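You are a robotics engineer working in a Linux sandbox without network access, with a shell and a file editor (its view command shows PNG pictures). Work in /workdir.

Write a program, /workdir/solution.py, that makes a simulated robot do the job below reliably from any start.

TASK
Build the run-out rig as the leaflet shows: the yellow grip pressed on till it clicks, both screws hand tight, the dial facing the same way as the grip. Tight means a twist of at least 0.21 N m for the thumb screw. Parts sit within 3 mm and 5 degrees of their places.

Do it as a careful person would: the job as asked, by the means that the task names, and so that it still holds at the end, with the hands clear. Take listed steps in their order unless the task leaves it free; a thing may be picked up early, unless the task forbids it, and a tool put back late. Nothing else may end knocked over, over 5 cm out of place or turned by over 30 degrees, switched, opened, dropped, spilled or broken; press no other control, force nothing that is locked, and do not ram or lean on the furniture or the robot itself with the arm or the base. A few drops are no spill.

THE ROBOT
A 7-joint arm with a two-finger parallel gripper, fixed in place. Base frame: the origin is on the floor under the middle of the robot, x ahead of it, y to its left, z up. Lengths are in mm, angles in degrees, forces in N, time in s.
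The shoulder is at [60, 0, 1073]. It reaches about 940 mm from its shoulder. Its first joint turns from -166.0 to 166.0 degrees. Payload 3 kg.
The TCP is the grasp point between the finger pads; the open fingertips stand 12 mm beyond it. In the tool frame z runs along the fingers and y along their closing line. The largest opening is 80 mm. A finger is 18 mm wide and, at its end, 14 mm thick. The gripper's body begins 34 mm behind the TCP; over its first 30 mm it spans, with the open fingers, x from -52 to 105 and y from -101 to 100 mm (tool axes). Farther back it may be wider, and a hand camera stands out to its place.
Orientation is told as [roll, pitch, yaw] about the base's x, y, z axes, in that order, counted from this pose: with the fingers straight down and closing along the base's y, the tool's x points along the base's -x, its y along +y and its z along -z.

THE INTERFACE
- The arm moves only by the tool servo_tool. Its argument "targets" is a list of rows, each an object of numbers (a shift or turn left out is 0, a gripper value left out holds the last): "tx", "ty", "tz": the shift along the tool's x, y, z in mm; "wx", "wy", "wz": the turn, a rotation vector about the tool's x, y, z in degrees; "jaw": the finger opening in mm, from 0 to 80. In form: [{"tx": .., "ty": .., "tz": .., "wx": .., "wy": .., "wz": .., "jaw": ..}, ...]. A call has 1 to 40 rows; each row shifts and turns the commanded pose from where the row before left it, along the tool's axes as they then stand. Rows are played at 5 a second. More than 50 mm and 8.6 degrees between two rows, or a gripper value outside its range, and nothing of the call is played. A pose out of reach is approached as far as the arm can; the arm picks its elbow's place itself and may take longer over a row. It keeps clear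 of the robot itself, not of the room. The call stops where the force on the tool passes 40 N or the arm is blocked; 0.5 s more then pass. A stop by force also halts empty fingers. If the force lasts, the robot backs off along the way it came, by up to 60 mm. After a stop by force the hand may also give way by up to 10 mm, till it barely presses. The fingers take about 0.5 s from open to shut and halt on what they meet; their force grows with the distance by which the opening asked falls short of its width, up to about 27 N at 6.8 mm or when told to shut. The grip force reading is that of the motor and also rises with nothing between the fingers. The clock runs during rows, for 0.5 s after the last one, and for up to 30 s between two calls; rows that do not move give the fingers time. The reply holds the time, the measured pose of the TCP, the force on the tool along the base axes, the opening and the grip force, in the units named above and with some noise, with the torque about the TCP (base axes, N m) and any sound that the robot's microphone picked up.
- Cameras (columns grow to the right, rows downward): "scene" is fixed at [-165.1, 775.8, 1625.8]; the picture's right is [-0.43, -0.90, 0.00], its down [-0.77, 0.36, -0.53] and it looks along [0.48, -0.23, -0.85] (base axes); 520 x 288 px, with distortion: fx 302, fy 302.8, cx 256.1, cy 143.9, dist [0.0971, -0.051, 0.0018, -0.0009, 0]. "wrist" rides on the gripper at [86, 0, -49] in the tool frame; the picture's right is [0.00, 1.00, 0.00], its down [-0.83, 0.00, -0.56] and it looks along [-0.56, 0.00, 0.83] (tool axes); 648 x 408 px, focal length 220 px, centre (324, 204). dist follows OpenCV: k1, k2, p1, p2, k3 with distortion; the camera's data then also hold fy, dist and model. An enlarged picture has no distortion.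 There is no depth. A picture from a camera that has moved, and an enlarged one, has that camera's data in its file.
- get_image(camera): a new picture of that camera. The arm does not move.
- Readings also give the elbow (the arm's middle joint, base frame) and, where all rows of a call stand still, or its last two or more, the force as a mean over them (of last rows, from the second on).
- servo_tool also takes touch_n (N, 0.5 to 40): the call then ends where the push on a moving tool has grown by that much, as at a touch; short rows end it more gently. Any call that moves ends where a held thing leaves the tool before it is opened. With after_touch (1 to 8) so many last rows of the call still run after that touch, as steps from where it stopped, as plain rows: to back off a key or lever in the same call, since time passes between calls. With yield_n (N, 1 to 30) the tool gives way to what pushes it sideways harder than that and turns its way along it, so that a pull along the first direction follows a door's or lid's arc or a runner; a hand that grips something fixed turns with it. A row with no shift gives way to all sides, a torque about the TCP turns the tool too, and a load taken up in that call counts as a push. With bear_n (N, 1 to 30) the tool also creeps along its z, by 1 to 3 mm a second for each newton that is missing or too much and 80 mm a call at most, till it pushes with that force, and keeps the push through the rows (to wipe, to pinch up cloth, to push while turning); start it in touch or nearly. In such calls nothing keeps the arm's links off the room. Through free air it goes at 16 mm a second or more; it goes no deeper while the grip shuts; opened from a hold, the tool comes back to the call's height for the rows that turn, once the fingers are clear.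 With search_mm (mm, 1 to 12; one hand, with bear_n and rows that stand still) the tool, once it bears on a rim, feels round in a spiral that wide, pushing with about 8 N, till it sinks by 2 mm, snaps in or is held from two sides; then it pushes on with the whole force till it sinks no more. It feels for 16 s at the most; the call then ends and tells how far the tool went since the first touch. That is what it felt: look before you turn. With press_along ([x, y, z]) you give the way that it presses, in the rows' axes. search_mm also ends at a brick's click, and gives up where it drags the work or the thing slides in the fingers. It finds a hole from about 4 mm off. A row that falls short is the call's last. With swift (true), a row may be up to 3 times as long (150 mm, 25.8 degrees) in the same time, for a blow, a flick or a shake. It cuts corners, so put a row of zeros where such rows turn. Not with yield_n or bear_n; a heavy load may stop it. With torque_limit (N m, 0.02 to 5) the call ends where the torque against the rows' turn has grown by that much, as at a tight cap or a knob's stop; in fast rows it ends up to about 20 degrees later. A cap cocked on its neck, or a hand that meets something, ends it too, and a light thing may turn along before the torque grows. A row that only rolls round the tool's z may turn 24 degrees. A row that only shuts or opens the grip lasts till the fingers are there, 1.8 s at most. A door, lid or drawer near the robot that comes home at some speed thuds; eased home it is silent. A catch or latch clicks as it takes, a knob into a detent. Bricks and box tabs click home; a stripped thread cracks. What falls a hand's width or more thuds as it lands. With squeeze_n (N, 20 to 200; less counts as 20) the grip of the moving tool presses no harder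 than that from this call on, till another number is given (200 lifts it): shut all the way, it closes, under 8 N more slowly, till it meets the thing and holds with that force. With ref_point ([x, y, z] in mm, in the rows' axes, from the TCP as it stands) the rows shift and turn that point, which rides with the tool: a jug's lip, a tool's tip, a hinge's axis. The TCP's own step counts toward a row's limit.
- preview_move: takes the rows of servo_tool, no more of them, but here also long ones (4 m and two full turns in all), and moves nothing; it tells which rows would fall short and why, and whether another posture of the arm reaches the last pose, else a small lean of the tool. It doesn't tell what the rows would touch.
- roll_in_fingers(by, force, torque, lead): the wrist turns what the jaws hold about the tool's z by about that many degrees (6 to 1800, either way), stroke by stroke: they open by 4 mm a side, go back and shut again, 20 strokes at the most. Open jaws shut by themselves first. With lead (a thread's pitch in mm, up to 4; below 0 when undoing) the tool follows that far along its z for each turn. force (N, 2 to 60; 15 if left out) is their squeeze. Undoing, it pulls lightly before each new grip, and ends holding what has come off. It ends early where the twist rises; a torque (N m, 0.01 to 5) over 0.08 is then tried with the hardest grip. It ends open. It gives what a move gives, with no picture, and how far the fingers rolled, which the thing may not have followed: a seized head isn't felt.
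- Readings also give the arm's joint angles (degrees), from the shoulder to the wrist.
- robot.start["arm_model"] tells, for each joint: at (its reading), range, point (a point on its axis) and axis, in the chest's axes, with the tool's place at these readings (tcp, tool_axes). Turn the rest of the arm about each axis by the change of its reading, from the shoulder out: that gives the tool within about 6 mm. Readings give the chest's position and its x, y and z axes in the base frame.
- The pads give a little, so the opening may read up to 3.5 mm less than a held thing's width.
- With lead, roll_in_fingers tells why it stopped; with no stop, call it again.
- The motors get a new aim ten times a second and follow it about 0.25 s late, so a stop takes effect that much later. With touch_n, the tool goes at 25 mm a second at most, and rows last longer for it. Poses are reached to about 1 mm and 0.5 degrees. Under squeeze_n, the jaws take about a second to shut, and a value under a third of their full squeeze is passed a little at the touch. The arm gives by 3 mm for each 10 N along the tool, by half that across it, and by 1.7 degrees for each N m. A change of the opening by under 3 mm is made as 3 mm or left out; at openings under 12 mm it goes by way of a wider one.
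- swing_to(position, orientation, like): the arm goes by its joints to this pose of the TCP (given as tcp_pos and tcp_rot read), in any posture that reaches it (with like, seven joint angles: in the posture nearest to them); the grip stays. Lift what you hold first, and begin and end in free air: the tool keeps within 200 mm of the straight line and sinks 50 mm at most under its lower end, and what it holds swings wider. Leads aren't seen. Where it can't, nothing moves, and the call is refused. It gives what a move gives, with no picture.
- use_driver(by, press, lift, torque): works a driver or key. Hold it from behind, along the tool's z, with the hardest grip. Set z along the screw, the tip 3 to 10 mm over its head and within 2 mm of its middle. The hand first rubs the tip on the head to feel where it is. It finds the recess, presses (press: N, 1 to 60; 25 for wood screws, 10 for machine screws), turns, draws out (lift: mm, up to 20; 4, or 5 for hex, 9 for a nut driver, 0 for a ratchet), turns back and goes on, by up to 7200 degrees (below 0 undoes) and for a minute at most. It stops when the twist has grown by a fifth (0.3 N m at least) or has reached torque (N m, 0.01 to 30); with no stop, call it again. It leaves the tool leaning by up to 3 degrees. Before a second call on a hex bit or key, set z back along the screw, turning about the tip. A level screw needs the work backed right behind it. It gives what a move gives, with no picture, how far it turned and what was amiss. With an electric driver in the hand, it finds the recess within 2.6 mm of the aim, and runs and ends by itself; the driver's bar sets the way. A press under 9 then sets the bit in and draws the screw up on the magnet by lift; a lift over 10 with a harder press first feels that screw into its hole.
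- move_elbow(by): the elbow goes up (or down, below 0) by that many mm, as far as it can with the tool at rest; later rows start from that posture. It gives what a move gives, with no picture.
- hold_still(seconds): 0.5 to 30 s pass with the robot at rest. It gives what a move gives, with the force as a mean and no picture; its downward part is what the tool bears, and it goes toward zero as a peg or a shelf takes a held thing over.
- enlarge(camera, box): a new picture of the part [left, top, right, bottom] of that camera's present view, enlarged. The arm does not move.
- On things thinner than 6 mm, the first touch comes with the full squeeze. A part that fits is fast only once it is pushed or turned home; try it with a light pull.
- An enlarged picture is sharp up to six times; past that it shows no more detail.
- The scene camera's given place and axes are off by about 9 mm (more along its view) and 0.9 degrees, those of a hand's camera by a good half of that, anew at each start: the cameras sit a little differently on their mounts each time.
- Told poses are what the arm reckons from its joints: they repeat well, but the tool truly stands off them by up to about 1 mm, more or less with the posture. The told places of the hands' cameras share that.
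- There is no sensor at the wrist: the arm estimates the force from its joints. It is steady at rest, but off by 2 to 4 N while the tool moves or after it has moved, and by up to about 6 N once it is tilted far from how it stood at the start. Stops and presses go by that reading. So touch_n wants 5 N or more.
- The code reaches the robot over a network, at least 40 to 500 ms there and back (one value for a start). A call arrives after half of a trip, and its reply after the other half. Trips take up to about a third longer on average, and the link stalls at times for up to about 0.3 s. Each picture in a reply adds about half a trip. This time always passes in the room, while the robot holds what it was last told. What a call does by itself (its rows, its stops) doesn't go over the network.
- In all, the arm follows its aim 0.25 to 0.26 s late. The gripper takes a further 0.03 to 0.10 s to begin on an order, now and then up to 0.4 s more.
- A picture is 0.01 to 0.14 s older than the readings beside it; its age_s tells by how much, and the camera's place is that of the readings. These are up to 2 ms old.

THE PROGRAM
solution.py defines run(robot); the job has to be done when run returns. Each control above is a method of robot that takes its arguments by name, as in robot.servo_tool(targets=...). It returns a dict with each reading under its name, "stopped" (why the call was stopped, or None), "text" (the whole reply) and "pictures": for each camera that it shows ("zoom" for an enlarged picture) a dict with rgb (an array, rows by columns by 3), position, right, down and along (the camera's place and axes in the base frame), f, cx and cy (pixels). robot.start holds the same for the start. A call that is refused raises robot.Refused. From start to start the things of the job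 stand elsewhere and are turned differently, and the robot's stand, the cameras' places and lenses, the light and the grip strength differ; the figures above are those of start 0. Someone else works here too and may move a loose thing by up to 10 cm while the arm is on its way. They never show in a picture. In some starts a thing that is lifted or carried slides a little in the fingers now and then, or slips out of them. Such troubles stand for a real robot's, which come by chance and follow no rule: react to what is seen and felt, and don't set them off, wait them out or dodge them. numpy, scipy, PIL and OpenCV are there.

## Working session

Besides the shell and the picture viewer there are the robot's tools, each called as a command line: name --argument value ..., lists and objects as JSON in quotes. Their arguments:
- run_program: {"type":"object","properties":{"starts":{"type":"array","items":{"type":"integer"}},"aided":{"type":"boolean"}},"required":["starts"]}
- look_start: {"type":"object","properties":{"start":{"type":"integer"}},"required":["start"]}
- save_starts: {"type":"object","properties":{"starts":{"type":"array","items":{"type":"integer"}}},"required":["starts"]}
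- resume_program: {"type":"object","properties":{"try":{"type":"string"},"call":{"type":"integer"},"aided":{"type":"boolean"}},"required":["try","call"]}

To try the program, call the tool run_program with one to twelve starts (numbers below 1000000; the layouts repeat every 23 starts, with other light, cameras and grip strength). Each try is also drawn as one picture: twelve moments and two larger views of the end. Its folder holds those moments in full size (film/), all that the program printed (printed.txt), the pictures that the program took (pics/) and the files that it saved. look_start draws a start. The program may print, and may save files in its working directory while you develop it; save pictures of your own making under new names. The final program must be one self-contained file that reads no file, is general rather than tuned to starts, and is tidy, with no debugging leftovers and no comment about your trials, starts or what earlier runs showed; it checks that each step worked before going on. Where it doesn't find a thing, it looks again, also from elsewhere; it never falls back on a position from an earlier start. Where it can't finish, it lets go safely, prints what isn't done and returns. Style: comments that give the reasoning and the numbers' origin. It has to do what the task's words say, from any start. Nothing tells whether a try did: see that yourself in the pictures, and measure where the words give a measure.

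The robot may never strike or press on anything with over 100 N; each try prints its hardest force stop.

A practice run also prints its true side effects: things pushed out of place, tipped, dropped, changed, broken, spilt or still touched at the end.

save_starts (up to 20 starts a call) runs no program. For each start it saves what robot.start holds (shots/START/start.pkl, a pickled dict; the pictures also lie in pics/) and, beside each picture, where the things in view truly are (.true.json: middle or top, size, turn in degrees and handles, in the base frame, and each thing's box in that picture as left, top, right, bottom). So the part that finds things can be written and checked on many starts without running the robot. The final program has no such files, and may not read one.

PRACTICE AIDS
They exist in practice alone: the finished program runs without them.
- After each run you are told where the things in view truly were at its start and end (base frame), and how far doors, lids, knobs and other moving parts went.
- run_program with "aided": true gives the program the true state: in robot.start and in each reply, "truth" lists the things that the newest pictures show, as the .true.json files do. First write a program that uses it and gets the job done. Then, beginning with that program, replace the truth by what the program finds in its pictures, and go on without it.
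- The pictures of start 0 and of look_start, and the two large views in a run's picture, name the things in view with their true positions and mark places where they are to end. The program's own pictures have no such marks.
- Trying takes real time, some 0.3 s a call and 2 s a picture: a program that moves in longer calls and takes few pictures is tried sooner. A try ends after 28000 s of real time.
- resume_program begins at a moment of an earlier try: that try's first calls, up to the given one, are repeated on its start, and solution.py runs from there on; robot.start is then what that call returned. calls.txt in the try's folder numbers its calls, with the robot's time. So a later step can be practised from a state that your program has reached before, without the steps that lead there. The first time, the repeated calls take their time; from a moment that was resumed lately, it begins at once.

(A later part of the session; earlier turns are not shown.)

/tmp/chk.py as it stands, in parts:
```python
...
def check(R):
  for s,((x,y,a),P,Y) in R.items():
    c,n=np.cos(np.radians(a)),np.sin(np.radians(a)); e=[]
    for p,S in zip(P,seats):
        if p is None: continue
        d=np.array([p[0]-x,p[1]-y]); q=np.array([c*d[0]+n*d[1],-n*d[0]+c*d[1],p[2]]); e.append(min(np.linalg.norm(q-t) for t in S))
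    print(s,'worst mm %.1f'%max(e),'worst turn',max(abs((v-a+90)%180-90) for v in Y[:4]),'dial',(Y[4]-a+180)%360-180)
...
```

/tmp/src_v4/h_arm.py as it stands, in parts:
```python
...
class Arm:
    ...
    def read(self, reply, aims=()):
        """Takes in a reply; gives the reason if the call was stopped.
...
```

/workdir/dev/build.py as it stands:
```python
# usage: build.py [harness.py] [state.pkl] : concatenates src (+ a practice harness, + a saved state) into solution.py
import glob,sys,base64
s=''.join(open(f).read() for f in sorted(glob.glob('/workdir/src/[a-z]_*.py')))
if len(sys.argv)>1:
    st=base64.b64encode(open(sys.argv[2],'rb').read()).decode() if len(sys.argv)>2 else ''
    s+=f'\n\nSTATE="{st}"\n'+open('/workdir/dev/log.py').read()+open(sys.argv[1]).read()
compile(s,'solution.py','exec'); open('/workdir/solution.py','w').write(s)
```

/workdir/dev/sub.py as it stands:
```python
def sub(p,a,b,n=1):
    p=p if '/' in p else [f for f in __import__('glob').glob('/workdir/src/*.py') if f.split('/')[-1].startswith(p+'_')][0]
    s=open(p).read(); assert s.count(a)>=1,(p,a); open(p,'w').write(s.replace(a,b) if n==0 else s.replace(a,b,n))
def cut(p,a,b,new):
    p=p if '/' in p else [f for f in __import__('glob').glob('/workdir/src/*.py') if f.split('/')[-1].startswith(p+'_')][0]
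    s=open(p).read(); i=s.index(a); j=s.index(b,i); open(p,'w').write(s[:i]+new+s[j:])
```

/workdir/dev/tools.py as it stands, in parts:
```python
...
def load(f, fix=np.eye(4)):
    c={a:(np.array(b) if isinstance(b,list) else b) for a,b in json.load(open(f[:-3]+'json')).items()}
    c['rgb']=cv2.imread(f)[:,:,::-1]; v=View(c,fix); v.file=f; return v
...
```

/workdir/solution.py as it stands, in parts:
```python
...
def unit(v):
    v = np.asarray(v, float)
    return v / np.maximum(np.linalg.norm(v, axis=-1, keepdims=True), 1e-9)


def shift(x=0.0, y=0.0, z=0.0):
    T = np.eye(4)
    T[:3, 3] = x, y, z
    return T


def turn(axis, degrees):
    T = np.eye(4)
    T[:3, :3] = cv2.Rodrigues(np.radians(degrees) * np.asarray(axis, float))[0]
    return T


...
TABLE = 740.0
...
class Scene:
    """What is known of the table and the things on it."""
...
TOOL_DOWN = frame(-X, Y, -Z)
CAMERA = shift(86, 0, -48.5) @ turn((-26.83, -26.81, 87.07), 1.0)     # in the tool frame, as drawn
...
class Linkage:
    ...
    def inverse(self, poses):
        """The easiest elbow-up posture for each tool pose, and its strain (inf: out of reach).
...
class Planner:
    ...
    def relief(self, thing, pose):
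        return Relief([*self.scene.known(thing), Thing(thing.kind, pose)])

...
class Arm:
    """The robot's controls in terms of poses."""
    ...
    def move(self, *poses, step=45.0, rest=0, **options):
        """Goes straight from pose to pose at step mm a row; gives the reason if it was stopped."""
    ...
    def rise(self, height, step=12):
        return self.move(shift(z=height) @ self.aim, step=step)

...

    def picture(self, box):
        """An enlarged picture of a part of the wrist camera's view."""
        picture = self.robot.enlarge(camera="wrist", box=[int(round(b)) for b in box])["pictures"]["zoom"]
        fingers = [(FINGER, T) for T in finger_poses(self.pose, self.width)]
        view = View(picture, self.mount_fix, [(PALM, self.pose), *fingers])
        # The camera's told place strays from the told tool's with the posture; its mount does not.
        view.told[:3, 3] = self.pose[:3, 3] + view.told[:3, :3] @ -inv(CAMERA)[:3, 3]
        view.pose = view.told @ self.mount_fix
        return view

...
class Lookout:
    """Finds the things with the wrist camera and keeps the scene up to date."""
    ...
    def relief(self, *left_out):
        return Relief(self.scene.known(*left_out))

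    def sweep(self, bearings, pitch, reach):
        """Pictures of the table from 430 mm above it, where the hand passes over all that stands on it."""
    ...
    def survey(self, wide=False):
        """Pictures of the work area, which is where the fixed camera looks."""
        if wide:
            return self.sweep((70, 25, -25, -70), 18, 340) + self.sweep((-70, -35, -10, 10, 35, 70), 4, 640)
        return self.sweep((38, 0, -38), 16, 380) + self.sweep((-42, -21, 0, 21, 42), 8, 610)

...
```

```bash
cd /workdir && cat src/i_find.py | sed -n 1,400p | grep -n "def \|travel" ; n=$(grep -n "def take_stock" src/i_find.py | cut -d: -f1); sed -n "${n},$((n+60))p" src/i_find.py; grep -n "def recover" -A45 src/j_job.py; head -8 runs/048_start96/calls.txt; ls runs/048_start96/pics | head
```

```text
8:    def __init__(self, arm, scene):
13:    def relief(self, *left_out):
16:    def sweep(self, bearings, pitch, reach):
23:            self.arm.travel(eye @ turn(Y, pitch) @ TOOL_DOWN @ shift(*-CAMERA[:3, 3]), self.relief(), 200)
27:    def survey(self, wide=False):
33:    def vantage(self, points, distance, earlier=(), left_out=()):
51:        self.arm.travel(poses[cost.argmin()], relief, 40)
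53:    def calibrate(self):
70:    def adjust(self, views, fits):
86:    def novel(self, thing, found):
89:        def doubt(T):
99:    def in_block(self, thing, views):
107:    def place(self, thing, views):
122:    def hunt(self, thing, reach):
136:    def take_stock(self):
156:    def refresh(self, wide):
181:    def choose_end(self, thing, found, views):
194:    def confirm(self, thing):
228:    def measure(self, kind, starts, doubt, blockers, **options):
    def take_stock(self):
        """Finds the table and the large things, calibrates the camera on the base, then finds the parts."""
        scene = self.scene
        (block,), (bar,) = scene.all(WHITE_BLOCK), scene.all(BAR)
        for wide in (False, True):
            self.views = self.views * wide + self.survey(wide)
            scene.learn_table(self.views)
            if all([self.place(thing, self.views) for thing in scene.things if thing.kind in FIXTURES]):
                break
        if scene.base.pose is None:
            raise Setback("the base plate is not found")
        # The bar, upright in its block, is the one part tall enough to be in the hand's way.
        with scene.supposing({} if block.pose is None else {bar: block.pose @ BAR_IN_BLOCK}):
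            self.calibrate()
        scene.learn_table(self.views)
        for thing in scene.things:
            if thing is not scene.base:
                self.place(thing, self.views)
        self.origins = [Thing(thing.kind, thing.pose) for thing in scene.known()]

    def refresh(self, wide):
        """Looks over the table anew: keeps what still lies where it was, and searches for the rest."""
        scene, base = self.scene, self.scene.base
        views = self.survey() + (self.survey(True) if wide else [])
        seated, doubtful = [t for t in scene.things if t.seat is not None], []
        self.rig = self.rig if base.pose is None else base.pose
        for thing in scene.known(*seated, *scene.all(LEAFLET)):
            merit, found = scene.follow(thing, thing.pose, views)
            if merit < 0.95 or not near(found.pose, thing.pose, 3, 4):
                for lost in [thing] + seated * (thing is base):
                    lost.pose = None
        for thing in scene.things:
            if thing.pose is None and thing.seat is None:
                merit = self.place(thing, views)
                if thing.last is not None and (merit < 1.15 or np.hypot(*(thing.middle - thing.last)[:2]) > 100):
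                    doubtful.append(thing)
            if thing is base and base.pose is not None and seated:
                # The parts on it hide the pins that tell its sides apart, but it won't have been turned far.
                sides = [base.pose @ turn(Z, a) for a in range(0, 360, 90)]
                base.pose = max(sides, key=lambda T: T[:3, 0] @ self.rig[:3, 0])
                for part in seated:
                    part.pose = base.pose @ part.seat
        for thing in doubtful:
            self.hunt(thing, 100 if wide else 60)

    def choose_end(self, thing, found, views):
        """Of a fit and the same turned end for end, the right one; also gives whether the choice is clear."""
        kind = thing.kind
        if kind not in (STOP, GRIP, PILLAR, BAR, VEE):      # the two ends of these look much alike
            return found, True
        (_, other), = self.scene.rate(thing, [kind.turned_over(found.pose)], views)
        former, reverse = sorted([found, other], key=lambda f: -f.pose[:3, 2] @ thing.pose[:3, 2])
        if kind.sockets:
            right = right_way_round(kind, former.pose, views, self.scene.blockers(thing))
            return reverse if right is False else former, right is not None
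        lead = former.evidence - reverse.evidence
        return reverse if lead < -5 else former, abs(lead) > 5

    def confirm(self, thing):
        """Refits a thing and its neighbours in a close-up; looks from elsewhere too till no doubt is left."""
        scene, kind, first, views = self.scene, thing.kind, thing.pose, []
516:    def recover(self, step, wide):
517-        """Clears the hand and looks anew after a setback. At the rig, it may have upset what the step builds on."""
518-        at_rig = self.base.pose is not None and np.hypot(*(self.arm.pose - self.base.pose)[:2, 3]) < 180
519-        self.clear_hand()
520-        for earlier in list(self.fitted) if step and at_rig else []:
521-            if earlier.kind in BUILDS_ON.get(step.kind, ()):
522-                with suppress(Setback):     # its step is then due again
523-                    self.recheck(earlier)
524-        if self.done:
525-            self.look.refresh(wide)
526-
527-    def tasks(self):
528-        """What there is to do, in the leaflet's order, as (name, step or None, action)."""
529-        tasks = [("finding the parts", None, self.look.take_stock)]
530-        for step in STEPS:
531-            tasks.append((f"fitting the {step.name}", step, partial(self.install, step)))
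532-            if step.kind is GRIP:
533-                tasks += [("checking the end stop", None, partial(self.recheck, STEPS[2])),
534-                          ("laying the bar at its stop", None, self.settle_bar)]
535-            if step is STEPS[9]:
536-                tasks += [(f"tightening the {s.name}", None, partial(self.tighten, s)) for s in STEPS[8:10]]
537-        return tasks + [("turning the dial to the front", None, self.face_dial),
538-                        ("making sure that the bar is still at its stop", None, self.settle_bar)]
539-
540-    def build(self):
541-        """Works through the tasks, starting afresh after a setback; gives those that are left undone."""
542-        setbacks = Counter()
543-        while True:
544-            left = [task for task in self.tasks() if task[0] not in self.done and task[1] not in self.fitted]
545-            if not left or setbacks[left[0][0]] >= 8:
546-                return [name for name, _, _ in left]
547-            name, step, action = left[0]
548-            try:
549-                if self.upset:
550-                    self.recover(step, wide=setbacks[name] > 1)
551-                    self.upset = False
552-                    continue        # an earlier step may be due again
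553-                action()
554-                if step is None:
555-                    self.done.add(name)
556-            except Exception as setback:     # whatever went wrong, the hand is then cleared safely
557-                print(f"Setback in {name}: {setback}.")
558-                setbacks[name] += 1
559-                self.upset = True
560-
561-
1 5.5 s servo_tool
2 6.2 s enlarge
3 8.6 s servo_tool
4 9.2 s enlarge
5 10.7 s servo_tool
6 12.0 s servo_tool
7 13.0 s servo_tool
8 15.1 s servo_tool
000_scene.json
000_scene.png
000_wrist.json
000_wrist.png
004_zoom.json
004_zoom.png
007_zoom.json
007_zoom.png
015_zoom.json
015_zoom.png
```

```bash
cd /tmp && python3 - <<'E'
from chk import check
check({67:((491,450,-15),[(480,411,776),(499,480,776),(507,509,779),(485,430,786),(542,431,783),(436,459,783),(489,445,812),(489,445,818),(489,445,846),(467,363,786),(543,431,793),(436,460,793)],(-15,-15,165,165,-15)),
68:((371,493,-114),[(334,510,776),(400,480,776),(427,468,779),(352,501,786),(389,545,783),(344,445,783),(367,495,812),None,(368,495,846),(289,530,786),(344,445,793),(390,545,793)],(-114,-114,-114,-114,-115)),
91:((371,493,-115),[(333,510,776),(399,480,776),(426,467,779),(351,502,786),(389,544,783),(343,445,783),(366,495,812),(366,495,818),(367,495,846),(288,530,786),(343,445,793),(389,545,793)],(-114,-114,-114,-114,-115)),
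93:((486,433,132),[(463,412,776),(517,460,776),(441,392,779),(502,447,786),(526,396,783),(453,477,783),(489,436,812),(489,436,818),(489,435,846),(553,493,786),(527,396,793),(453,477,793)],(132,-48,-48,-48,132)),
95:((474,87,1),[(473,118,776),(474,46,776),(473,148,779),(474,65,786),(419,81,783),(529,84,783),(474,82,812),(474,82,818),(474,82,846),(475,-4,786),(529,83,793),(419,81,793)],(1,-179,-179,1,1)),
97:((500,183,177),[(501,224,776),(498,152,776),(497,122,779),(501,205,786),(445,190,783),(555,186,783),(500,188,812),(500,188,818),(500,188,846),(504,274,786),(445,191,793),(555,186,793)],(178,178,178,-2,178)),
99:((388,421,-69),[(417,431,776),(350,406,776),(445,442,779),(368,413,786),(402,368,783),(364,470,783),(383,419,812),(384,419,818),(384,419,846),(303,389,786),(402,368,793),(364,471,793)],(110,110,-70,111,-69)),
101:((443,554,31),[(465,519,776),(428,581,776),None,(455,536,786),(399,521,783),(493,578,783),(446,549,812),(446,549,818),(446,549,846),(490,477,786),(399,521,793),(493,578,793)],(-149,31,31,-149,31)),
110:((256,450,136),[(285,479,776),(235,427,776),(214,406,779),(272,465,786),(221,491,783),None,(260,453,812),None,(259,453,846),(320,515,786),(220,491,793),(299,415,793)],(136,-44,136,-44,136))})
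E
cd /workdir; sed -n '/def look_at/,/def take_stock/p' src/i_find.py | head -5; grep -n "def viewpoint" -A40 src/*.py | cut -c1-170 | head -120
```

```text
67 worst mm 0.8 worst turn 0 dial 0
68 worst mm 1.6 worst turn 0 dial -1
91 worst mm 1.8 worst turn 1 dial 0
93 worst mm 1.5 worst turn 0 dial 0
95 worst mm 1.2 worst turn 0 dial 0
97 worst mm 1.3 worst turn 1 dial 1
99 worst mm 1.1 worst turn 1 dial 0
101 worst mm 1.2 worst turn 0 dial 0
110 worst mm 1.5 worst turn 0 dial 0
```

```bash
cd /workdir && sed -n 1,70p src/i_find.py; python3 - <<'E'
import json,glob
for f in sorted(glob.glob('runs/048_start96/pics/*.json'))[:8]:
    d=json.load(open(f)); print(f[-14:],d.get('position'),d.get('along'))
import glob,os
for f in glob.glob('runs/*_start*/printed.txt'):
    s=int(f.split('start')[1].split('/')[0])
    if s%23==4: print(f,open(f).read()[-150:].replace('\n',' | '))
E
grep -n "def clear_hand" -A25 src/j_job.py
```

```text
# ---------------------------------------------------------------- keeping track of the things

class Lookout:
    """Finds the things with the wrist camera and keeps the scene up to date."""

    def __init__(self, arm, scene):
        self.arm, self.scene = arm, scene
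        self.views, self.origins = [], []       # the first survey, and the things as they lay in it
        self.rig = None                         # the base's last known pose

    def relief(self, *left_out):
        return Relief(self.scene.known(*left_out))

    def sweep(self, bearings, pitch, reach):
        """Pictures of the table from 430 mm above it, where the hand passes over all that stands on it."""
        camera = self.arm.robot.start["pictures"]["scene"]
        work = camera["position"] + camera["along"] * (TABLE - camera["position"][2]) / camera["along"][2]
        shoulder, views = self.arm.linkage.shoulder, []
        for bearing in heading(work - shoulder) + np.array(bearings):
            eye = shift(*shoulder[:2]) @ turn(Z, bearing) @ shift(reach, 0, TABLE + 430)
            self.arm.travel(eye @ turn(Y, pitch) @ TOOL_DOWN @ shift(*-CAMERA[:3, 3]), self.relief(), 200)
            views.append(self.arm.picture([110, 0, 538, 270]))      # the part that the fingers leave free
        return views

    def survey(self, wide=False):
        """Pictures of the work area, which is where the fixed camera looks."""
        if wide:
            return self.sweep((70, 25, -25, -70), 18, 340) + self.sweep((-70, -35, -10, 10, 35, 70), 4, 640)
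        return self.sweep((38, 0, -38), 16, 380) + self.sweep((-42, -21, 0, 21, 42), 8, 610)

    def vantage(self, points, distance, earlier=(), left_out=()):
        """Goes to a pose from which the points are seen well, and otherwise than in earlier views."""
        middle, relief = points.mean(0), self.relief()
        cameras = np.array([shift(*middle) @ turn(Z, yaw) @ turn(Y, pitch) @ TOOL_DOWN @ CAMERA @ shift(z=-k * distance)
                            for yaw in range(0, 360, 15) for pitch in (-20, 0, 20) for k in (1, 1.3, 1.7, 2.3)])
        poses, eyes = cameras @ inv(CAMERA), cameras[:, :3, 3]
        q, strain = self.arm.linkage.inverse(poses)
        room = np.min([relief.room(poses, HAND_SKIN, 25), self.arm.linkage.arm_room(relief, q),
                       finger_room(relief, poses, self.arm.width, 25)], 0)
        sights = points[::1 + len(points) // 12] - eyes[:, None, None]
        rays = eyes[:, None, None] + np.linspace(0, 0.8, 30)[:, None, None] * sights
        hidden = (rays[..., 2] < self.relief(*left_out).under(rays)).any(1).mean(1)
        cost = (np.where(room > 20, 0.5 * strain, np.inf) + 6 * hidden + 6 * (1 + poses[:, 2, 2])
                + 2 * np.linalg.norm(eyes - middle, axis=1) / distance + np.abs(q[:, 6] - self.arm.joints[6]) / 150)
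        for view in earlier:
            cost += 6 * np.clip(unit(eyes - middle) @ unit(view.eye - middle) - 0.7, 0, 1) / 0.3
        if np.isinf(cost.min()):
            raise Setback("no place to look from")
        self.arm.travel(poses[cost.argmin()], relief, 40)

    def calibrate(self):
        """Finds how the wrist camera sits on its mount, from pictures of the base plate from all round."""
        base, tried, views, fits = self.scene.base, [], [], []
        while len(views) < 5 and len(tried) < 8:
            self.vantage(carry(base.pose, BASE.bulk), 210, tried, [base])
            view = self.arm.close_up(carry(base.pose, BASE.corners), 25)
            tried.append(view)
            # Till then the plate may seem higher or lower than it is by more than one fit bridges.
            starts = [self.scene.narrow(base, shift(z=dz) @ base.pose, [view], 10) for dz in (0, -7, 7, -14, 14)]
            best = max((fit(BASE, T @ turn(Z, a), [view], [5, 5, 8, 0.6, 0.6, 2], 4)
                        for T in starts for a in range(0, 360, 90)), key=lambda f: f.support)
            if best.support > 0.65:
                views, fits = [*views, view], [*fits, best]
        if len(views) < 3:
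            raise Setback("the base plate is not seen clearly")
        self.adjust(views, fits)

    def adjust(self, views, fits):
000_scene.json [251.0, -113.4, 1609.0] [-0.0191, 0.6242, -0.781]
000_wrist.json [-214.1, 365.5, 1140.4] [0.562, 0.0008, -0.8271]
/004_zoom.json [-81.2, 352.1, 1169.7] [-0.1148, 0.2935, -0.9491]
/007_zoom.json [4.6, 375.3, 1169.9] [-0.0462, 0.3112, -0.9492]
/015_zoom.json [-81.8, 353.0, 1170.2] [-0.1113, 0.2863, -0.9517]
/019_zoom.json [4.5, 375.9, 1170.8] [-0.0468, 0.3061, -0.9508]
/027_zoom.json [-81.5, 352.5, 1169.3] [-0.1135, 0.2967, -0.9482]
/031_zoom.json [4.0, 376.8, 1169.3] [-0.0448, 0.3111, -0.9494]
runs/036_start73/printed.txt The rig is built. | 
runs/048_start96/printed.txt screw, tightening the second screw, fitting the bush, fitting the dial, turning the dial to the front, making sure that the bar is still at its stop. | 
runs/010_start4/printed.txt .2, 0.0], [0.7, -0.1, 0.0, 0.3, 0.3, -0.1], [-0.3, 0.1, 0.2, -0.2, -0.1, -0.1], [0.5, -0.2, -0.1, -0.3, -0.1, -0.1], [0.0, -0.4, 0.1, 0.2, 0.4, 0.0]] | 
runs/030_start211/printed.txt 
runs/040_start50/printed.txt The rig is built. | 
runs/021_start4/printed.txt 21.8 22.3 0.0 wall 797.7 813.6 | 
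497:    def clear_hand(self):
498-        """Lays down whatever the hand holds, and draws it up."""
499-        arm = self.arm
500-        if arm.load:
501-            if arm.pose[2, 3] < TABLE + 220:
502-                arm.rise(60)
503-            goal = self.planner.resting_place(arm.load.thing, arm.load.pose, arm.width)
504-            if goal is None:    # as it is, then, with its lowest point on the table
505-                goal = arm.pose @ arm.load.pose
506-                corners = carry(goal, arm.load.kind.corners)
507-                foot = np.r_[corners.mean(0)[:2], corners[:, 2].min()]
508-                goal = shift(*self.planner.free_spot(arm.load.thing) - foot) @ goal
509-            self.lay_down(goal, arm.width + 18)
510-        elif arm.width > 2 and arm.reply["grasp_force"] > 10:       # it has hold of a fitted part
511-            arm.jaws(arm.width + 16)
512-        arm.rise(max(0, TABLE + 270 - arm.pose[2, 3]), step=20)     # 100 mm over the finished rig
513-        if finger_room(self.look.relief(), arm.pose[None], 80, 8)[0] > 10:
514-            arm.jaws(80)
515-
516-    def recover(self, step, wide):
517-        """Clears the hand and looks anew after a setback. At the rig, it may have upset what the step builds on."""
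518-        at_rig = self.base.pose is not None and np.hypot(*(self.arm.pose - self.base.pose)[:2, 3]) < 180
519-        self.clear_hand()
520-        for earlier in list(self.fitted) if step and at_rig else []:
521-            if earlier.kind in BUILDS_ON.get(step.kind, ()):
522-                with suppress(Setback):     # its step is then due again
```

```bash
cd /workdir && cp /tmp/final_v4.py solution.py && tail -22 solution.py && cat >> solution.py <<'E'


def run(robot):
    arm = Arm(robot)
    print("model", [(j.get("range")) for j in robot.start["arm_model"]["joints"]] if "joints" in robot.start["arm_model"] else robot.start["arm_model"])
    print("start", arm.joints, robot.start["tcp_pos"], robot.start["tcp_rot"], robot.start["elbow"])
    real = robot.swing_to
    def swing(goal, like=True):
        angles = Rotation.from_matrix((goal @ TOOL_DOWN)[:3, :3]).as_euler("xyz", degrees=True)
        q = arm.linkage.inverse(goal[None])[0][0]
        print(" swing to", goal[:3, 3].round(), angles.round(), q.round(), "from", arm.joints, arm.pose[:3, 3].round(), arm.reply["text"][:400])
        for kw in ({"like": q.tolist()}, {}):
            try:
                arm.read(real(position=goal[:3, 3].tolist(), orientation=angles.tolist(), **kw), [goal])
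                print("  ok", kw.keys(), arm.joints)
                return
            except robot.Refused as e:
                print("  refused", list(kw), e)
    arm.swing = swing
    look = Lookout(arm, Scene())
    try:
        look.sweep((38, 0, -38), 16, 380)
    except Exception as e:
        print("exc", repr(e))
E
grep -n "Scene(" /tmp/final_v4.py; sed -n '/^class Linkage/,/def arm_room/p' /tmp/final_v4.py
```

```text
            try:
                if self.upset:
                    self.recover(step, wide=setbacks[name] > 1)
                    self.upset = False
                    continue        # an earlier step may be due again
                action()
                if step is None:
                    self.done.add(name)
            except Exception as setback:     # whatever went wrong, the hand is then cleared safely
                print(f"Setback in {name}: {setback}.")
                setbacks[name] += 1
                self.upset = True


def run(robot):
    job = Job(robot)
    left = job.build()
    try:
        job.clear_hand()
    except Exception as setback:
        print(f"Setback in clearing the hand: {setback}.")
    print("Not done: " + ", ".join(left) + "." if left else "The rig is built.")
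1823:        self.arm, self.scene = Arm(robot), Scene()
class Linkage:
    """The arm's geometry, taken from the robot's own model of it."""

    def __init__(self, start):
        model = start["arm_model"]
        point, axis = np.array(model["point"]), np.array(model["axis"])
        self.shoulder = point[1] + start["chest position"]
        self.limits = np.array(model["range"], float)
        self.upper = (point[3] - point[1]) @ axis[2]
        self.fore = (point[5] - point[3]) @ axis[4]
        self.crank = np.linalg.norm(point[3] - point[1] - self.upper * axis[2])     # the elbow's offset
        self.tool = (model["tcp"] - point[5]) @ axis[6]
        self.side = np.linalg.norm(model["tcp"] - point[5] - self.tool * axis[6])   # the wrist's offset

    def forward(self, q):
        """Tool poses for rows of joint angles, and the middles of balls that cover the arm."""
        frames = [np.eye(3)]
        for k, axis in enumerate("zyzyzyz"):
            frames.append(frames[-1] @ Rotation.from_euler(axis, q[:, k:k + 1], degrees=True).as_matrix())
        upper, fore, hand = frames[3], frames[4], frames[6]
        elbow = self.shoulder + upper @ (self.crank, 0, self.upper)
        wrist = elbow + fore @ (-self.crank, 0, self.fore)
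        poses = np.tile(np.eye(4), (len(q), 1, 1))
        poses[:, :3, :3], poses[:, :3, 3] = frames[7], wrist + hand @ (-self.side, 0, self.tool)
        balls = [wrist + hand @ p for p in [(0, 0, 0), (0, 65, 0), (0, -65, 0), (-self.side, 0, 0)]]
        balls += [wrist + s * (elbow - wrist) + side * hand[..., 1] for s in (0.3, 0.6, 1) for side in (-40, 40)]
        return poses, np.stack(balls, 1)

    def inverse(self, poses):
        """The easiest elbow-up posture for each tool pose, and its strain (inf: out of reach).

        With the last joint's angle given, the others follow in closed form; it is tried in steps.
        """
        if len(poses) > 200:    # in batches, to spare memory
            return tuple(map(np.concatenate, zip(*map(self.inverse, np.array_split(poses, 1 + len(poses) // 200)))))
        q7 = np.arange(self.limits[6, 0] + 16, self.limits[6, 1] - 15, 5.0)[:, None]
        x, y, z, tcp = np.moveaxis(poses[:, None, :3], -1, 0)
        c, s = np.cos(np.radians(q7)), np.sin(np.radians(q7))
        axis6 = x * s + y * c
        span = tcp - self.tool * z + self.side * (x * c - y * s) - self.shoulder
        far, way = np.linalg.norm(span, axis=-1, keepdims=True), unit(span)
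        a, b = np.hypot(self.upper, self.crank), np.hypot(self.fore, self.crank)
        bend = np.arccos(np.clip((far ** 2 - a * a - b * b) / (2 * a * b), -1, 1))
        q4 = bend + np.arctan2(self.crank, self.upper) + np.arctan2(self.crank, self.fore)
        dip = np.arcsin(a * np.sin(bend) / far) + np.arctan2(self.crank, self.fore)
        across = axis6 - dot(axis6, way) * way
        sway = -dot(axis6, way) / np.tan(dip) / (np.linalg.norm(across, axis=-1, keepdims=True) + 1e-9)
        lower = unit(np.cross(way, across))
        sag = sway * unit(across) - np.sign(lower[..., 2:]) * np.sqrt(np.clip(1 - sway ** 2, 0, 1)) * lower
        axis5, axis4 = way * np.cos(dip) + sag * np.sin(dip), np.cross(way, sag)
        axis3 = axis5 * np.cos(q4) - np.cross(axis4, axis5) * np.sin(q4)
        lean = np.where(dot(axis3, np.cross(axis4, Z)) < 0, -1, 1)
        ahead = unit(lean * axis3 * (1, 1, 0))

        def turned(first, second, axis):
            return np.arctan2(dot(np.cross(first, second), axis), dot(first, second))

        q = np.degrees(np.concatenate([np.arctan2(ahead[..., 1:2], ahead[..., :1]),
                                       lean * np.arccos(np.clip(axis3[..., 2:], -1, 1)),
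                                       turned(np.cross(Z, ahead), axis4, axis3), q4, turned(axis4, axis6, axis5),
                                       turned(axis5, z, axis6), np.radians(q7) + 0 * q4], -1))
        room = np.minimum(q - self.limits[:, 0], self.limits[:, 1] - q)
        bend = np.degrees(bend[..., 0])
        # Strain grows with a swung-out elbow, a twisted or straight wrist, a joint near its end
        # and an arm near its full stretch.
        strain = (5 * axis4[..., 2] ** 2 + (q[..., 2] / 120) ** 2 + (q[..., 4] / 130) ** 2
                  + 3 * np.clip(1 - q[..., 5] / 22, 0, 1.5) ** 2
                  + 2 * np.square(np.clip(1 - room / 25, 0, 1)).sum(-1) + 3 * np.clip(1 - bend / 40, 0, 1) ** 2)
        strain[(np.abs(sway[..., 0]) > 1) | (room.min(-1) < 6) | (bend < 11) | (np.abs(axis4[..., 2]) > 0.7)] = np.inf
        best = np.arange(len(poses)), strain.argmin(1)
        return q[best], strain[best]

    def arm_room(self, relief, q):
```

resume_program --try "048_start96" --call 1

```text
start 96: the program ran to its end; ended at 6 s after 0 calls; force stops 0; side effects: none; picture: runs/049_start96/film.png
truly, at the start (base frame, mm): rig base middle [215.0, 526.0, 754.0], turned -146.0 degrees; vee block middle [359.0, 341.0, 756.0], turned -20.0 degrees; vee block middle [-149.0, 719.0, 756.0], turned -21.0 degrees; end stop middle [32.0, 599.0, 759.0], turned -123.0 degrees; test bar middle [47.0, 797.0, 818.0], turned -45.0 degrees; bridge pillar middle [216.0, 718.0, 769.0], turned -18.0 degrees; bridge pillar middle [18.0, 658.0, 769.0], turned 91.0 degrees; gauge bridge middle [69.0, 480.0, 746.0], turned 141.0 degrees; brass bush middle [348.0, 607.0, 751.0], turned -155.0 degrees; dial gauge middle [609.0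, 405.0, 750.0], turned -54.0 degrees; turning grip middle [176.0, 770.0, 749.0], turned 58.0 degrees; thumb screw middle [230.0, 268.0, 749.0], turned -45.0 degrees; thumb screw middle [433.0, 469.0, 749.0], turned 15.0 degrees
truly, at the end (base frame, mm): rig base middle [215.0, 526.0, 754.0], turned -146.0 degrees; vee block middle [359.0, 341.0, 756.0], turned -20.0 degrees; vee block middle [-149.0, 719.0, 756.0], turned -21.0 degrees; end stop middle [32.0, 599.0, 759.0], turned -123.0 degrees; test bar middle [47.0, 797.0, 818.0], turned -45.0 degrees; bridge pillar middle [216.0, 718.0, 769.0], turned -18.0 degrees; bridge pillar middle [18.0, 658.0, 769.0], turned 91.0 degrees; gauge bridge middle [69.0, 480.0, 746.0], turned 141.0 degrees; brass bush middle [348.0, 607.0, 751.0], turned -155.0 degrees; dial gauge middle [609.0, 405.0, 750.0], turned -54.0 degrees; turning grip middle [176.0, 770.0, 749.0], turned 58.0 degrees; thumb screw middle [230.0, 268.0, 749.0], turned -45.0 degrees; thumb screw middle [433.0, 469.0, 749.0], turned 15.0 degrees
model {'at': [54.15, -44.56, 53.08, 138.69, 35.47, 75.11, 87.22], 'range': [[-164.0, 164.0], [-99.0, 99.0], [-164.0, 164.0], [6.0, 174.0], [-164.0, 164.0], [-33.0, 179.0], [-209.0, 119.0]], 'point': [[60.0, 0.0, 0.0], [60.0, 0.0, 0.0], [-69.9, -179.7, 225.2], [-102.6, -112.5, 259.9], [-131.8, 277.8, 226.1], [-131.8, 277.8, 226.1], [-127.6, 365.6, 119.1]], 'axis': [[0.0, 0.0, 1.0], [-0.8105, 0.5857, 0.0], [-0.411, -0.5687, 0.7125], [-0.8205, -0.1099, -0.561], [0.0464, 0.9653, -0.2571], [-0.9988, 0.048, -0.0002], [0.0002, -0.0002, -1.0]], 'slides': [False, False, False, False, False, False, False], 'tcp': [-127.6, 365.6, 19.1], 'tool_axes': [[-1.0, -0.0004, -0.0002], [-0.0004, 1.0, -0.0002], [0.0002, -0.0002,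 -1.0]]}
start [ 11.9 -68.2  68.  116.4  49.  109.8 -45.6] [-106.0, 417.1, 1099.7] [-0.1, 15.9, 111.7] [-231.9, 16.8, 1218.9]
exc KeyError('scene')
```

```bash
cd /workdir && python3 - <<'E'
s=open('solution.py').read()
s=s.replace('''    look = Lookout(arm, Scene())
    try:
        look.sweep((38, 0, -38), 16, 380)
''','''    look = Lookout(arm, Scene())
    robot.start["pictures"]["scene"] = {"position": np.array([251.0, -113.4, 1609.0]), "along": np.array([-0.0191, 0.6242, -0.781])}
    try:
        look.sweep((38, 0, -38), 16, 380)
''')
s+='''    for by in (150,):
        try:
            r = robot.move_elbow(by=by); arm.read(r, [arm.aim]); print("elbow", r["text"][:600])
        except Exception as e:
            print("exc", repr(e))
    try:
        look.sweep((38, 0, -38), 16, 380)
        print("sweep ok", arm.joints)
    except Exception as e:
        print("exc", repr(e))
'''
open('solution.py','w').write(s)
E
```

```text
(no output)
```

resume_program --try "048_start96" --call 1

```text
start 96: the program ran to its end; ended at 24 s after 23 calls; force stops 0; side effects: none; picture: runs/050_start96/film.png
truly, at the start (base frame, mm): rig base middle [215.0, 526.0, 754.0], turned -146.0 degrees; vee block middle [359.0, 341.0, 756.0], turned -20.0 degrees; vee block middle [-149.0, 719.0, 756.0], turned -21.0 degrees; end stop middle [32.0, 599.0, 759.0], turned -123.0 degrees; test bar middle [47.0, 797.0, 818.0], turned -45.0 degrees; bridge pillar middle [216.0, 718.0, 769.0], turned -18.0 degrees; bridge pillar middle [18.0, 658.0, 769.0], turned 91.0 degrees; gauge bridge middle [69.0, 480.0, 746.0], turned 141.0 degrees; brass bush middle [348.0, 607.0, 751.0], turned -155.0 degrees; dial gauge middle [609.0, 405.0, 750.0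], turned -54.0 degrees; turning grip middle [176.0, 770.0, 749.0], turned 58.0 degrees; thumb screw middle [230.0, 268.0, 749.0], turned -45.0 degrees; thumb screw middle [433.0, 469.0, 749.0], turned 15.0 degrees
truly, at the end (base frame, mm): rig base middle [215.0, 526.0, 754.0], turned -146.0 degrees; vee block middle [359.0, 341.0, 756.0], turned -20.0 degrees; vee block middle [-149.0, 719.0, 756.0], turned -21.0 degrees; end stop middle [32.0, 599.0, 759.0], turned -123.0 degrees; test bar middle [47.0, 797.0, 818.0], turned -45.0 degrees; bridge pillar middle [216.0, 718.0, 769.0], turned -18.0 degrees; bridge pillar middle [18.0, 658.0, 769.0], turned 91.0 degrees; gauge bridge middle [69.0, 480.0, 746.0], turned 141.0 degrees; brass bush middle [348.0, 607.0, 751.0], turned -155.0 degrees; dial gauge middle [609.0, 405.0, 750.0], turned -54.0 degrees; turning grip middle [176.0, 770.0, 749.0], turned 58.0 degrees; thumb screw middle [230.0, 268.0, 749.0], turned -45.0 degrees; thumb screw middle [433.0, 469.0, 749.0], turned 15.0 degrees
nothing moved
exc Setback('the arm falls short of its goal')
elbow clock: 14.6
tcp_pos: [-4.2, 444.4, 1099.5]
tcp_rot: [0.0, 16.0, 98.0]
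force: [-1.4, 2.0, 2.1]
torque: [-0.12, -0.05, 0.05]
width: 79.9
grasp_force: 0.1
joint angles: [-7.0, -79.0, 64.4, 115.1, 55.2, 118.3, -51.2]
elbow: [-231.9, 111.0, 1168.0]
out of reach, approached as far as the arm can: row 1
chest position: [-0.1, -0.1, 1073.0]
chest axes: [[1.0, 0.0, 0.0], [0.0, 1.0, 0.0], [0.0, 0.0, 1.0]]
 swing to [-106.  417. 1100.] [  0.  16. 112.] [130.  -9. -17. 121.  -2.  83.   2.] from [  5.1 -81.8  63.2 114.7  56.7 120.5 -52.7] [-106.  417. 1100.] clock: 16.6
tcp_pos: [-106.5, 417.4, 1100.4]
tcp_rot: [-0.1, 16.0, 111.7]
force: [-0.8, 0.2, -0.9]
torque: [0.04, -0.01, 0.0]
width: 79.9
grasp_force: 0.1
joint angles: [5.1, -81.8, 63.2, 114.7, 56.7, 120.5, -52.7]
elbow: [-253.1, 46.0, 1154.9]
joints allow a turn about the tool's z of: [180.0, -60.0]
chest position: [-0.1, -0.1, 1073.0]
chest axes: [[1.0, 0.0001, 0.0], [-0.0001, 1.0, 0.0], [0.0, 
  refused ['like'] it found no way there; nothing moved
  ok dict_keys([]) [  7.7 -76.6  65.3 115.3  53.8 116.4 -50. ]
 swing to [ 186.  431. 1100.] [ 0. 16. 74.] [ 92.  -9. -17. 121.  -2.  83.   2.] from [ -6.7 -79.1  64.3 115.1  55.2 118.4 -51.5] [  -7.  444. 1100.] clock: 20.5
tcp_pos: [-6.7, 444.2, 1099.7]
tcp_rot: [0.0, 16.0, 98.6]
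force: [0.5, 0.2, 1.6]
torque: [-0.02, 0.02, 0.01]
width: 79.9
grasp_force: 0.0
joint angles: [-6.7, -79.1, 64.3, 115.1, 55.2, 118.4, -51.5]
elbow: [-232.9, 108.8, 1167.9]
out of reach, approached as far as the arm can: row 5 (row 5: the arm would meet the robot's body; short by 29.0 mm and 4.0 degrees)
joints allow a turn about
  refused ['like'] it found no way there; nothing moved
  refused [] it found no way there; nothing moved
 swing to [ 425.  262. 1100.] [ 0. 16. 36.] [ 54.  -9. -17. 121.  -2.  83.   2.] from [ -6.7 -79.2  64.4 115.1  55.2 118.3 -51.5] [  -7.  444. 1100.] clock: 23.0
tcp_pos: [-6.8, 444.3, 1099.6]
tcp_rot: [-0.1, 16.0, 98.6]
force: [0.5, 0.1, 1.6]
torque: [-0.01, 0.02, 0.01]
width: 79.9
grasp_force: 0.1
joint angles: [-6.7, -79.2, 64.4, 115.1, 55.2, 118.3, -51.5]
elbow: [-232.9, 108.8, 1167.9]
out of reach, approached as far as the arm can: row 2 (row 2: the arm would meet the robot's body; short by 35.0 mm and 4.0 degrees)
joints allow a turn abou
  refused ['like'] it found no way there; nothing moved
  refused [] it found no way there; nothing moved
exc Setback('the arm falls short of its goal')
```

```bash
cd /workdir && cp solution.py /tmp/diag96.py && cp /tmp/final_v4.py solution.py
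```

```text
(no output)
```

```bash
cd /workdir && python3 - <<'E'
exec(open('dev/sub.py').read())
sub('h','''    def picture(self, box):''','''    def straighten(self):
        """Frees an arm that leans back so far that it would meet the robot's body; for use high over the table.

        Reaching out to 620 mm draws the elbow forward, and there it has room to rise.
        """
        out = (self.aim[:3, 3] - self.linkage.shoulder) * (1, 1, 0)
        self.move(shift(*620 * unit(out) - out) @ self.aim, touch_n=15)
        with suppress(self.robot.Refused):
            self.read(self.robot.move_elbow(by=250), [self.aim])

    def picture(self, box):''')
sub('i','''            self.arm.travel(eye @ turn(Y, pitch) @ TOOL_DOWN @ shift(*-CAMERA[:3, 3]), self.relief(), 200)
''','''            goal = eye @ turn(Y, pitch) @ TOOL_DOWN @ shift(*-CAMERA[:3, 3])
            try:
                self.arm.travel(goal, self.relief(), 200)
            except Setback:
                if self.arm.pose[2, 3] < goal[2, 3] - 30:
                    raise
                self.arm.straighten()
                self.arm.travel(goal, self.relief(), 200)
''')
E
python3 dev/build.py && cp solution.py /tmp/final_v5.py && cat >> solution.py <<'E'


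def run(robot):
    arm = Arm(robot)
    print("start", arm.joints, robot.start["tcp_pos"], robot.start["elbow"])
    real, travel, me = arm.straighten, arm.travel, robot.move_elbow
    def straighten():
        real()
        print(" straightened", arm.joints, arm.pose[:3, 3].round(), arm.reply["elbow"], arm.reply["text"][-330:-90].replace("\n", " | "))
    def tr(*a):
        try:
            travel(*a)
        finally:
            print(" travel", a[0][:3, 3].round(), arm.pose[:3, 3].round(), arm.joints, arm.reply["elbow"])
    arm.straighten, arm.travel = straighten, tr
    arm.picture = lambda box: None
    look = Lookout(arm, Scene())
    robot.start["pictures"]["scene"] = {"position": np.array([251.0, -113.4, 1609.0]), "along": np.array([-0.0191, 0.6242, -0.781])}
    try:
        look.survey()
        print("survey ok", arm.joints)
    except Exception as e:
        print("exc", repr(e))
E
```

```text
(no output)
```

resume_program --try "048_start96" --call 1

```text
start 96: the program ran to its end; ended at 15 s after 10 calls; force stops 0; side effects: none; picture: runs/051_start96/film.png
truly, at the start (base frame, mm): rig base middle [215.0, 526.0, 754.0], turned -146.0 degrees; vee block middle [359.0, 341.0, 756.0], turned -20.0 degrees; vee block middle [-149.0, 719.0, 756.0], turned -21.0 degrees; end stop middle [32.0, 599.0, 759.0], turned -123.0 degrees; test bar middle [47.0, 797.0, 818.0], turned -45.0 degrees; bridge pillar middle [216.0, 718.0, 769.0], turned -18.0 degrees; bridge pillar middle [18.0, 658.0, 769.0], turned 91.0 degrees; gauge bridge middle [69.0, 480.0, 746.0], turned 141.0 degrees; brass bush middle [348.0, 607.0, 751.0], turned -155.0 degrees; dial gauge middle [609.0, 405.0, 750.0], turned -54.0 degrees; turning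 grip middle [176.0, 770.0, 749.0], turned 58.0 degrees; thumb screw middle [230.0, 268.0, 749.0], turned -45.0 degrees; thumb screw middle [433.0, 469.0, 749.0], turned 15.0 degrees
truly, at the end (base frame, mm): rig base middle [215.0, 526.0, 754.0], turned -146.0 degrees; vee block middle [359.0, 341.0, 756.0], turned -20.0 degrees; vee block middle [-149.0, 719.0, 756.0], turned -21.0 degrees; end stop middle [32.0, 599.0, 759.0], turned -123.0 degrees; test bar middle [47.0, 797.0, 818.0], turned -45.0 degrees; bridge pillar middle [216.0, 718.0, 769.0], turned -18.0 degrees; bridge pillar middle [18.0, 658.0, 769.0], turned 91.0 degrees; gauge bridge middle [69.0, 480.0, 746.0], turned 141.0 degrees; brass bush middle [348.0, 607.0, 751.0], turned -155.0 degrees; dial gauge middle [609.0, 405.0, 750.0], turned -54.0 degrees; turning grip middle [176.0, 770.0, 749.0], turned 58.0 degrees; thumb screw middle [230.0, 268.0, 749.0], turned -45.0 degrees; thumb screw middle [433.0, 469.0, 749.0], turned 15.0 degrees
start [ 11.9 -68.2  68.  116.4  49.  109.8 -45.6] [-106.0, 417.1, 1099.7] [-231.9, 16.8, 1218.9]
 travel [-106.  417. 1100.] [-106.  417. 1100.] [ 11.9 -68.2  67.9 116.5  49.  109.8 -45.6] [-231.9, 16.8, 1218.9]
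 travel [ 186.  431. 1100.] [  -5.  445. 1100.] [ -7.1 -79.1  64.3 115.   55.4 118.5 -51.4] [-232.1, 111.0, 1168.0]
 travel [ 425.  262. 1100.] [  -4.  445. 1100.] [ -7.1 -79.1  64.4 115.   55.3 118.4 -51.5] [-232.1, 111.0, 1168.0]
 straightened [ -7.3 -79.   64.5 114.8  55.3 118.4 -51.3] [  -5.  446. 1100.] [-232.0, 112.0, 1168.1] ] | force: [-0.2, -0.1, 0.7] | torque: [0.06, 0.03, -0.01] | width: 79.9 | grasp_force: 0.1 | joint angles: [-7.3, -79.0, 64.5, 114.8, 55.3, 118.4, -51.3] | elbow: [-232.0, 112.0, 1168.1] | out of reach, approached as far as the arm can: row 1 | chest posi
 travel [ 425.  262. 1100.] [  -5.  446. 1100.] [ -7.3 -79.   64.5 114.7  55.3 118.4 -51.3] [-232.0, 112.0, 1168.1]
exc Setback('the arm falls short of its goal')
```

```bash
cd /workdir && cp solution.py /tmp/diag96.py && cp /tmp/final_v4.py solution.py
```

```text
(no output)
```

```bash
cd /workdir && cp /tmp/final_v4.py solution.py && cat >> solution.py <<'E'


def run(robot):
    arm = Arm(robot)
    def show(tag):
        t = arm.reply["text"]
        print(tag, arm.joints, arm.pose[:3, 3].round(), arm.reply["elbow"], arm.reply["stopped"], [l[:150] for l in t.split("\n") if "reach" in l or "elbow " in l])
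    def elbow(by):
        try:
            arm.read(robot.move_elbow(by=by), [arm.aim]); show(f" elbow {by}")
        except Exception as e:
            print("exc", repr(e))
    look = Lookout(arm, Scene())
    S = shift(*arm.linkage.shoulder[:2])
    def pose(b, reach=380, pitch=16):
        return S @ turn(Z, b) @ shift(reach, 0, TABLE + 430) @ turn(Y, pitch) @ TOOL_DOWN @ shift(*-CAMERA[:3, 3])
    first = arm.aim
    arm.move(*[pose(b) for b in (100, 90, 80)]); show("stuck")
    arm.aim = arm.pose
    arm.move(first); show("back")
    elbow(250)
    arm.move(pose(111.7, 610, 8)); show("out")
    elbow(250)
    arm.swing(arm.aim); show("swing")
    for b in (73.7, 35.7):
        try:
            arm.travel(pose(b), look.relief(), 200); show(f"travel {b}")
        except Exception as e:
            show(repr(e))
E
```

```text
(no output)
```

resume_program --try "048_start96" --call 1

```text
start 96: the program ran to its end; ended at 16 s after 10 calls; force stops 0; side effects: none; picture: runs/052_start96/film.png
truly, at the start (base frame, mm): rig base middle [215.0, 526.0, 754.0], turned -146.0 degrees; vee block middle [359.0, 341.0, 756.0], turned -20.0 degrees; vee block middle [-149.0, 719.0, 756.0], turned -21.0 degrees; end stop middle [32.0, 599.0, 759.0], turned -123.0 degrees; test bar middle [47.0, 797.0, 818.0], turned -45.0 degrees; bridge pillar middle [216.0, 718.0, 769.0], turned -18.0 degrees; bridge pillar middle [18.0, 658.0, 769.0], turned 91.0 degrees; gauge bridge middle [69.0, 480.0, 746.0], turned 141.0 degrees; brass bush middle [348.0, 607.0, 751.0], turned -155.0 degrees; dial gauge middle [609.0, 405.0, 750.0], turned -54.0 degrees; turning grip middle [176.0, 770.0, 749.0], turned 58.0 degrees; thumb screw middle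 [230.0, 268.0, 749.0], turned -45.0 degrees; thumb screw middle [433.0, 469.0, 749.0], turned 15.0 degrees
truly, at the end (base frame, mm): rig base middle [215.0, 526.0, 754.0], turned -146.0 degrees; vee block middle [359.0, 341.0, 756.0], turned -20.0 degrees; vee block middle [-149.0, 719.0, 756.0], turned -21.0 degrees; end stop middle [32.0, 599.0, 759.0], turned -123.0 degrees; test bar middle [47.0, 797.0, 818.0], turned -45.0 degrees; bridge pillar middle [216.0, 718.0, 769.0], turned -18.0 degrees; bridge pillar middle [18.0, 658.0, 769.0], turned 91.0 degrees; gauge bridge middle [69.0, 480.0, 746.0], turned 141.0 degrees; brass bush middle [348.0, 607.0, 751.0], turned -155.0 degrees; dial gauge middle [609.0, 405.0, 750.0], turned -54.0 degrees; turning grip middle [176.0, 770.0, 749.0], turned 58.0 degrees; thumb screw middle [230.0, 268.0, 749.0], turned -45.0 degrees; thumb screw middle [433.0, 469.0, 749.0], turned 15.0 degrees
stuck [ -6.9 -79.1  64.4 115.2  55.2 118.3 -51.4] [  -4.  444. 1099.] [-231.9, 110.1, 1168.2] None ["out of reach, approached as far as the arm can: row 4 (row 4: the arm would meet the robot's body; short by 26.0 mm and 3.0 degrees)"]
back [  5.2 -82.1  63.1 114.9  56.8 120.5 -52.8] [-107.  417. 1100.] [-252.9, 45.0, 1153.0] None []
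 elbow 250 [ 11.4 -69.   67.7 116.3  49.4 110.5 -46. ] [-106.  417. 1100.] [-233.0, 17.9, 1215.1] None ['out of reach, approached as far as the arm can: row 1']
out [ -1.5 -65.6  75.5  98.9  55.  109.5 -39.5] [-142.  505. 1104.] [-216.9, 87.0, 1223.2] None ["out of reach, approached as far as the arm can: row 3 (row 3: the arm would meet the robot's body; short by 25.0 mm and 1.0 degrees)"]
 elbow 250 [ -1.5 -65.6  75.5  99.   55.  109.4 -39.5] [-142.  505. 1104.] [-216.9, 87.0, 1223.2] None ['out of reach, approached as far as the arm can: row 1']
swing [ -1.5 -65.6  75.5  99.   55.  109.4 -39.5] [-142.  505. 1104.] [-216.9, 87.0, 1223.2] None ['out of reach, approached as far as the arm can: row 1']
Setback('the arm falls short of its goal') [ -1.5 -65.6  75.5  99.   55.  109.5 -39.5] [-142.  505. 1104.] [-216.9, 87.0, 1223.2] None ["out of reach, approached as far as the arm can: row 2 (row 2: the arm would meet the robot's body; short by 34.0 mm and 3.0 degrees)"]
Setback('the arm falls short of its goal') [ -1.5 -65.6  75.5  99.   55.  109.5 -39.5] [-142.  505. 1104.] [-216.9, 87.0, 1223.2] None ["out of reach, approached as far as the arm can: row 2 (row 2: the arm would meet the robot's body; short by 36.0 mm and 4.0 degrees)"]
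```

```bash
cd /workdir && cp solution.py /tmp/diag96.py && cp /tmp/final_v4.py solution.py
```

```text
(no output)
```

```bash
cd /workdir && cp /tmp/final_v4.py solution.py && cat >> solution.py <<'E'


def run(robot):
    arm = Arm(robot)
    def show(tag):
        t = arm.reply["text"]
        print(tag, arm.joints, arm.pose[:3, 3].round(), arm.reply["elbow"], arm.reply["stopped"], [l[40:130] for l in t.split("\n") if "reach" in l])
    def elbow(by):
        try:
            arm.read(robot.move_elbow(by=by), [arm.aim]); show(f" elbow {by}")
        except Exception as e:
            print("exc", repr(e))
    look = Lookout(arm, Scene())
    S = shift(*arm.linkage.shoulder[:2])
    def pose(b, reach=380, pitch=16):
        return S @ turn(Z, b) @ shift(reach, 0, TABLE + 430) @ turn(Y, pitch) @ TOOL_DOWN @ shift(*-CAMERA[:3, 3])
    arm.move(*[pose(b) for b in (100, 90, 80)]); show("stuck")
    arm.aim = arm.pose
    home = shift(-127.6, 365.6, 1092.1) @ TOOL_DOWN
    try:
        arm.read(robot.swing_to(position=[-127.6, 365.6, 1092.1], orientation=[0, 0, 0], like=robot.start["arm_model"]["at"]), [home]); show("swung home")
    except robot.Refused as e:
        print("refused", e)
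        arm.move(home); show("moved home")
    elbow(250)
    arm.swing(pose(111.7)); show("swing 111")
    if arm.joints[1] < -35:
        arm.swing(pose(73.7)); show("swing 73")
    for b in (111.7, 73.7, 35.7):
        try:
            arm.travel(pose(b), look.relief(), 200); show(f"travel {b}")
        except Exception as e:
            show(repr(e))
E
```

```text
(no output)
```

resume_program --try "048_start96" --call 1

```text
start 96: the program ran to its end; ended at 24 s after 11 calls; force stops 0; side effects: none; picture: runs/053_start96/film.png
truly, at the start (base frame, mm): rig base middle [215.0, 526.0, 754.0], turned -146.0 degrees; vee block middle [359.0, 341.0, 756.0], turned -20.0 degrees; vee block middle [-149.0, 719.0, 756.0], turned -21.0 degrees; end stop middle [32.0, 599.0, 759.0], turned -123.0 degrees; test bar middle [47.0, 797.0, 818.0], turned -45.0 degrees; bridge pillar middle [216.0, 718.0, 769.0], turned -18.0 degrees; bridge pillar middle [18.0, 658.0, 769.0], turned 91.0 degrees; gauge bridge middle [69.0, 480.0, 746.0], turned 141.0 degrees; brass bush middle [348.0, 607.0, 751.0], turned -155.0 degrees; dial gauge middle [609.0, 405.0, 750.0], turned -54.0 degrees; turning grip middle [176.0, 770.0, 749.0], turned 58.0 degrees; thumb screw middle [230.0, 268.0, 749.0], turned -45.0 degrees; thumb screw middle [433.0, 469.0, 749.0], turned 15.0 degrees
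truly, at the end (base frame, mm): rig base middle [215.0, 526.0, 754.0], turned -146.0 degrees; vee block middle [359.0, 341.0, 756.0], turned -20.0 degrees; vee block middle [-149.0, 719.0, 756.0], turned -21.0 degrees; end stop middle [32.0, 599.0, 759.0], turned -123.0 degrees; test bar middle [47.0, 797.0, 818.0], turned -45.0 degrees; bridge pillar middle [216.0, 718.0, 769.0], turned -18.0 degrees; bridge pillar middle [18.0, 658.0, 769.0], turned 91.0 degrees; gauge bridge middle [69.0, 480.0, 746.0], turned 141.0 degrees; brass bush middle [348.0, 607.0, 751.0], turned -155.0 degrees; dial gauge middle [609.0, 405.0, 750.0], turned -54.0 degrees; turning grip middle [176.0, 770.0, 749.0], turned 58.0 degrees; thumb screw middle [230.0, 268.0, 749.0], turned -45.0 degrees; thumb screw middle [433.0, 469.0, 749.0], turned 15.0 degrees
stuck [ -6.9 -79.1  64.4 115.2  55.2 118.3 -51.4] [  -4.  444. 1099.] [-231.9, 110.1, 1168.2] None ["rm can: row 4 (row 4: the arm would meet the robot's body; short by 26.0 mm and 3.0 degree"]
swung home [ 54.3 -44.3  52.9 138.6  35.4  75.2  87.2] [-128.  366. 1092.] [-100.9, -112.0, 1334.0] None []
 elbow 250 [ 54.3 -44.3  52.9 138.6  35.4  75.2  87.1] [-128.  366. 1092.] [-102.1, -112.2, 1334.0] None ['rm can: row 1']
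swing 111 [ 54.3 -44.3  52.9 138.6  35.4  75.2  87.1] [-128.  366. 1092.] [-102.1, -112.2, 1334.0] None ['rm can: row 1']
swing 73 [ 54.3 -44.3  52.9 138.6  35.4  75.2  87.1] [-128.  366. 1092.] [-102.1, -112.2, 1334.0] None ['rm can: row 1']
travel 111.7 [ 11.2 -69.4  67.7 116.1  49.6 110.9 -46.4] [-106.  417. 1100.] [-233.8, 19.8, 1213.0] None []
travel 73.7 [ -7.1 -79.4  64.2 115.1  55.6 118.5 -51.4] [  -5.  444. 1100.] [-232.1, 111.0, 1167.2] None ["rm can: row 5 (row 5: the arm would meet the robot's body; short by 28.0 mm and 4.0 degree"]
Setback('the arm falls short of its goal') [ -7.2 -79.3  64.2 115.2  55.4 118.4 -51.6] [  -4.  445. 1100.] [-231.9, 111.9, 1166.9] None ["rm can: row 2 (row 2: the arm would meet the robot's body; short by 34.0 mm and 4.0 degree"]
```

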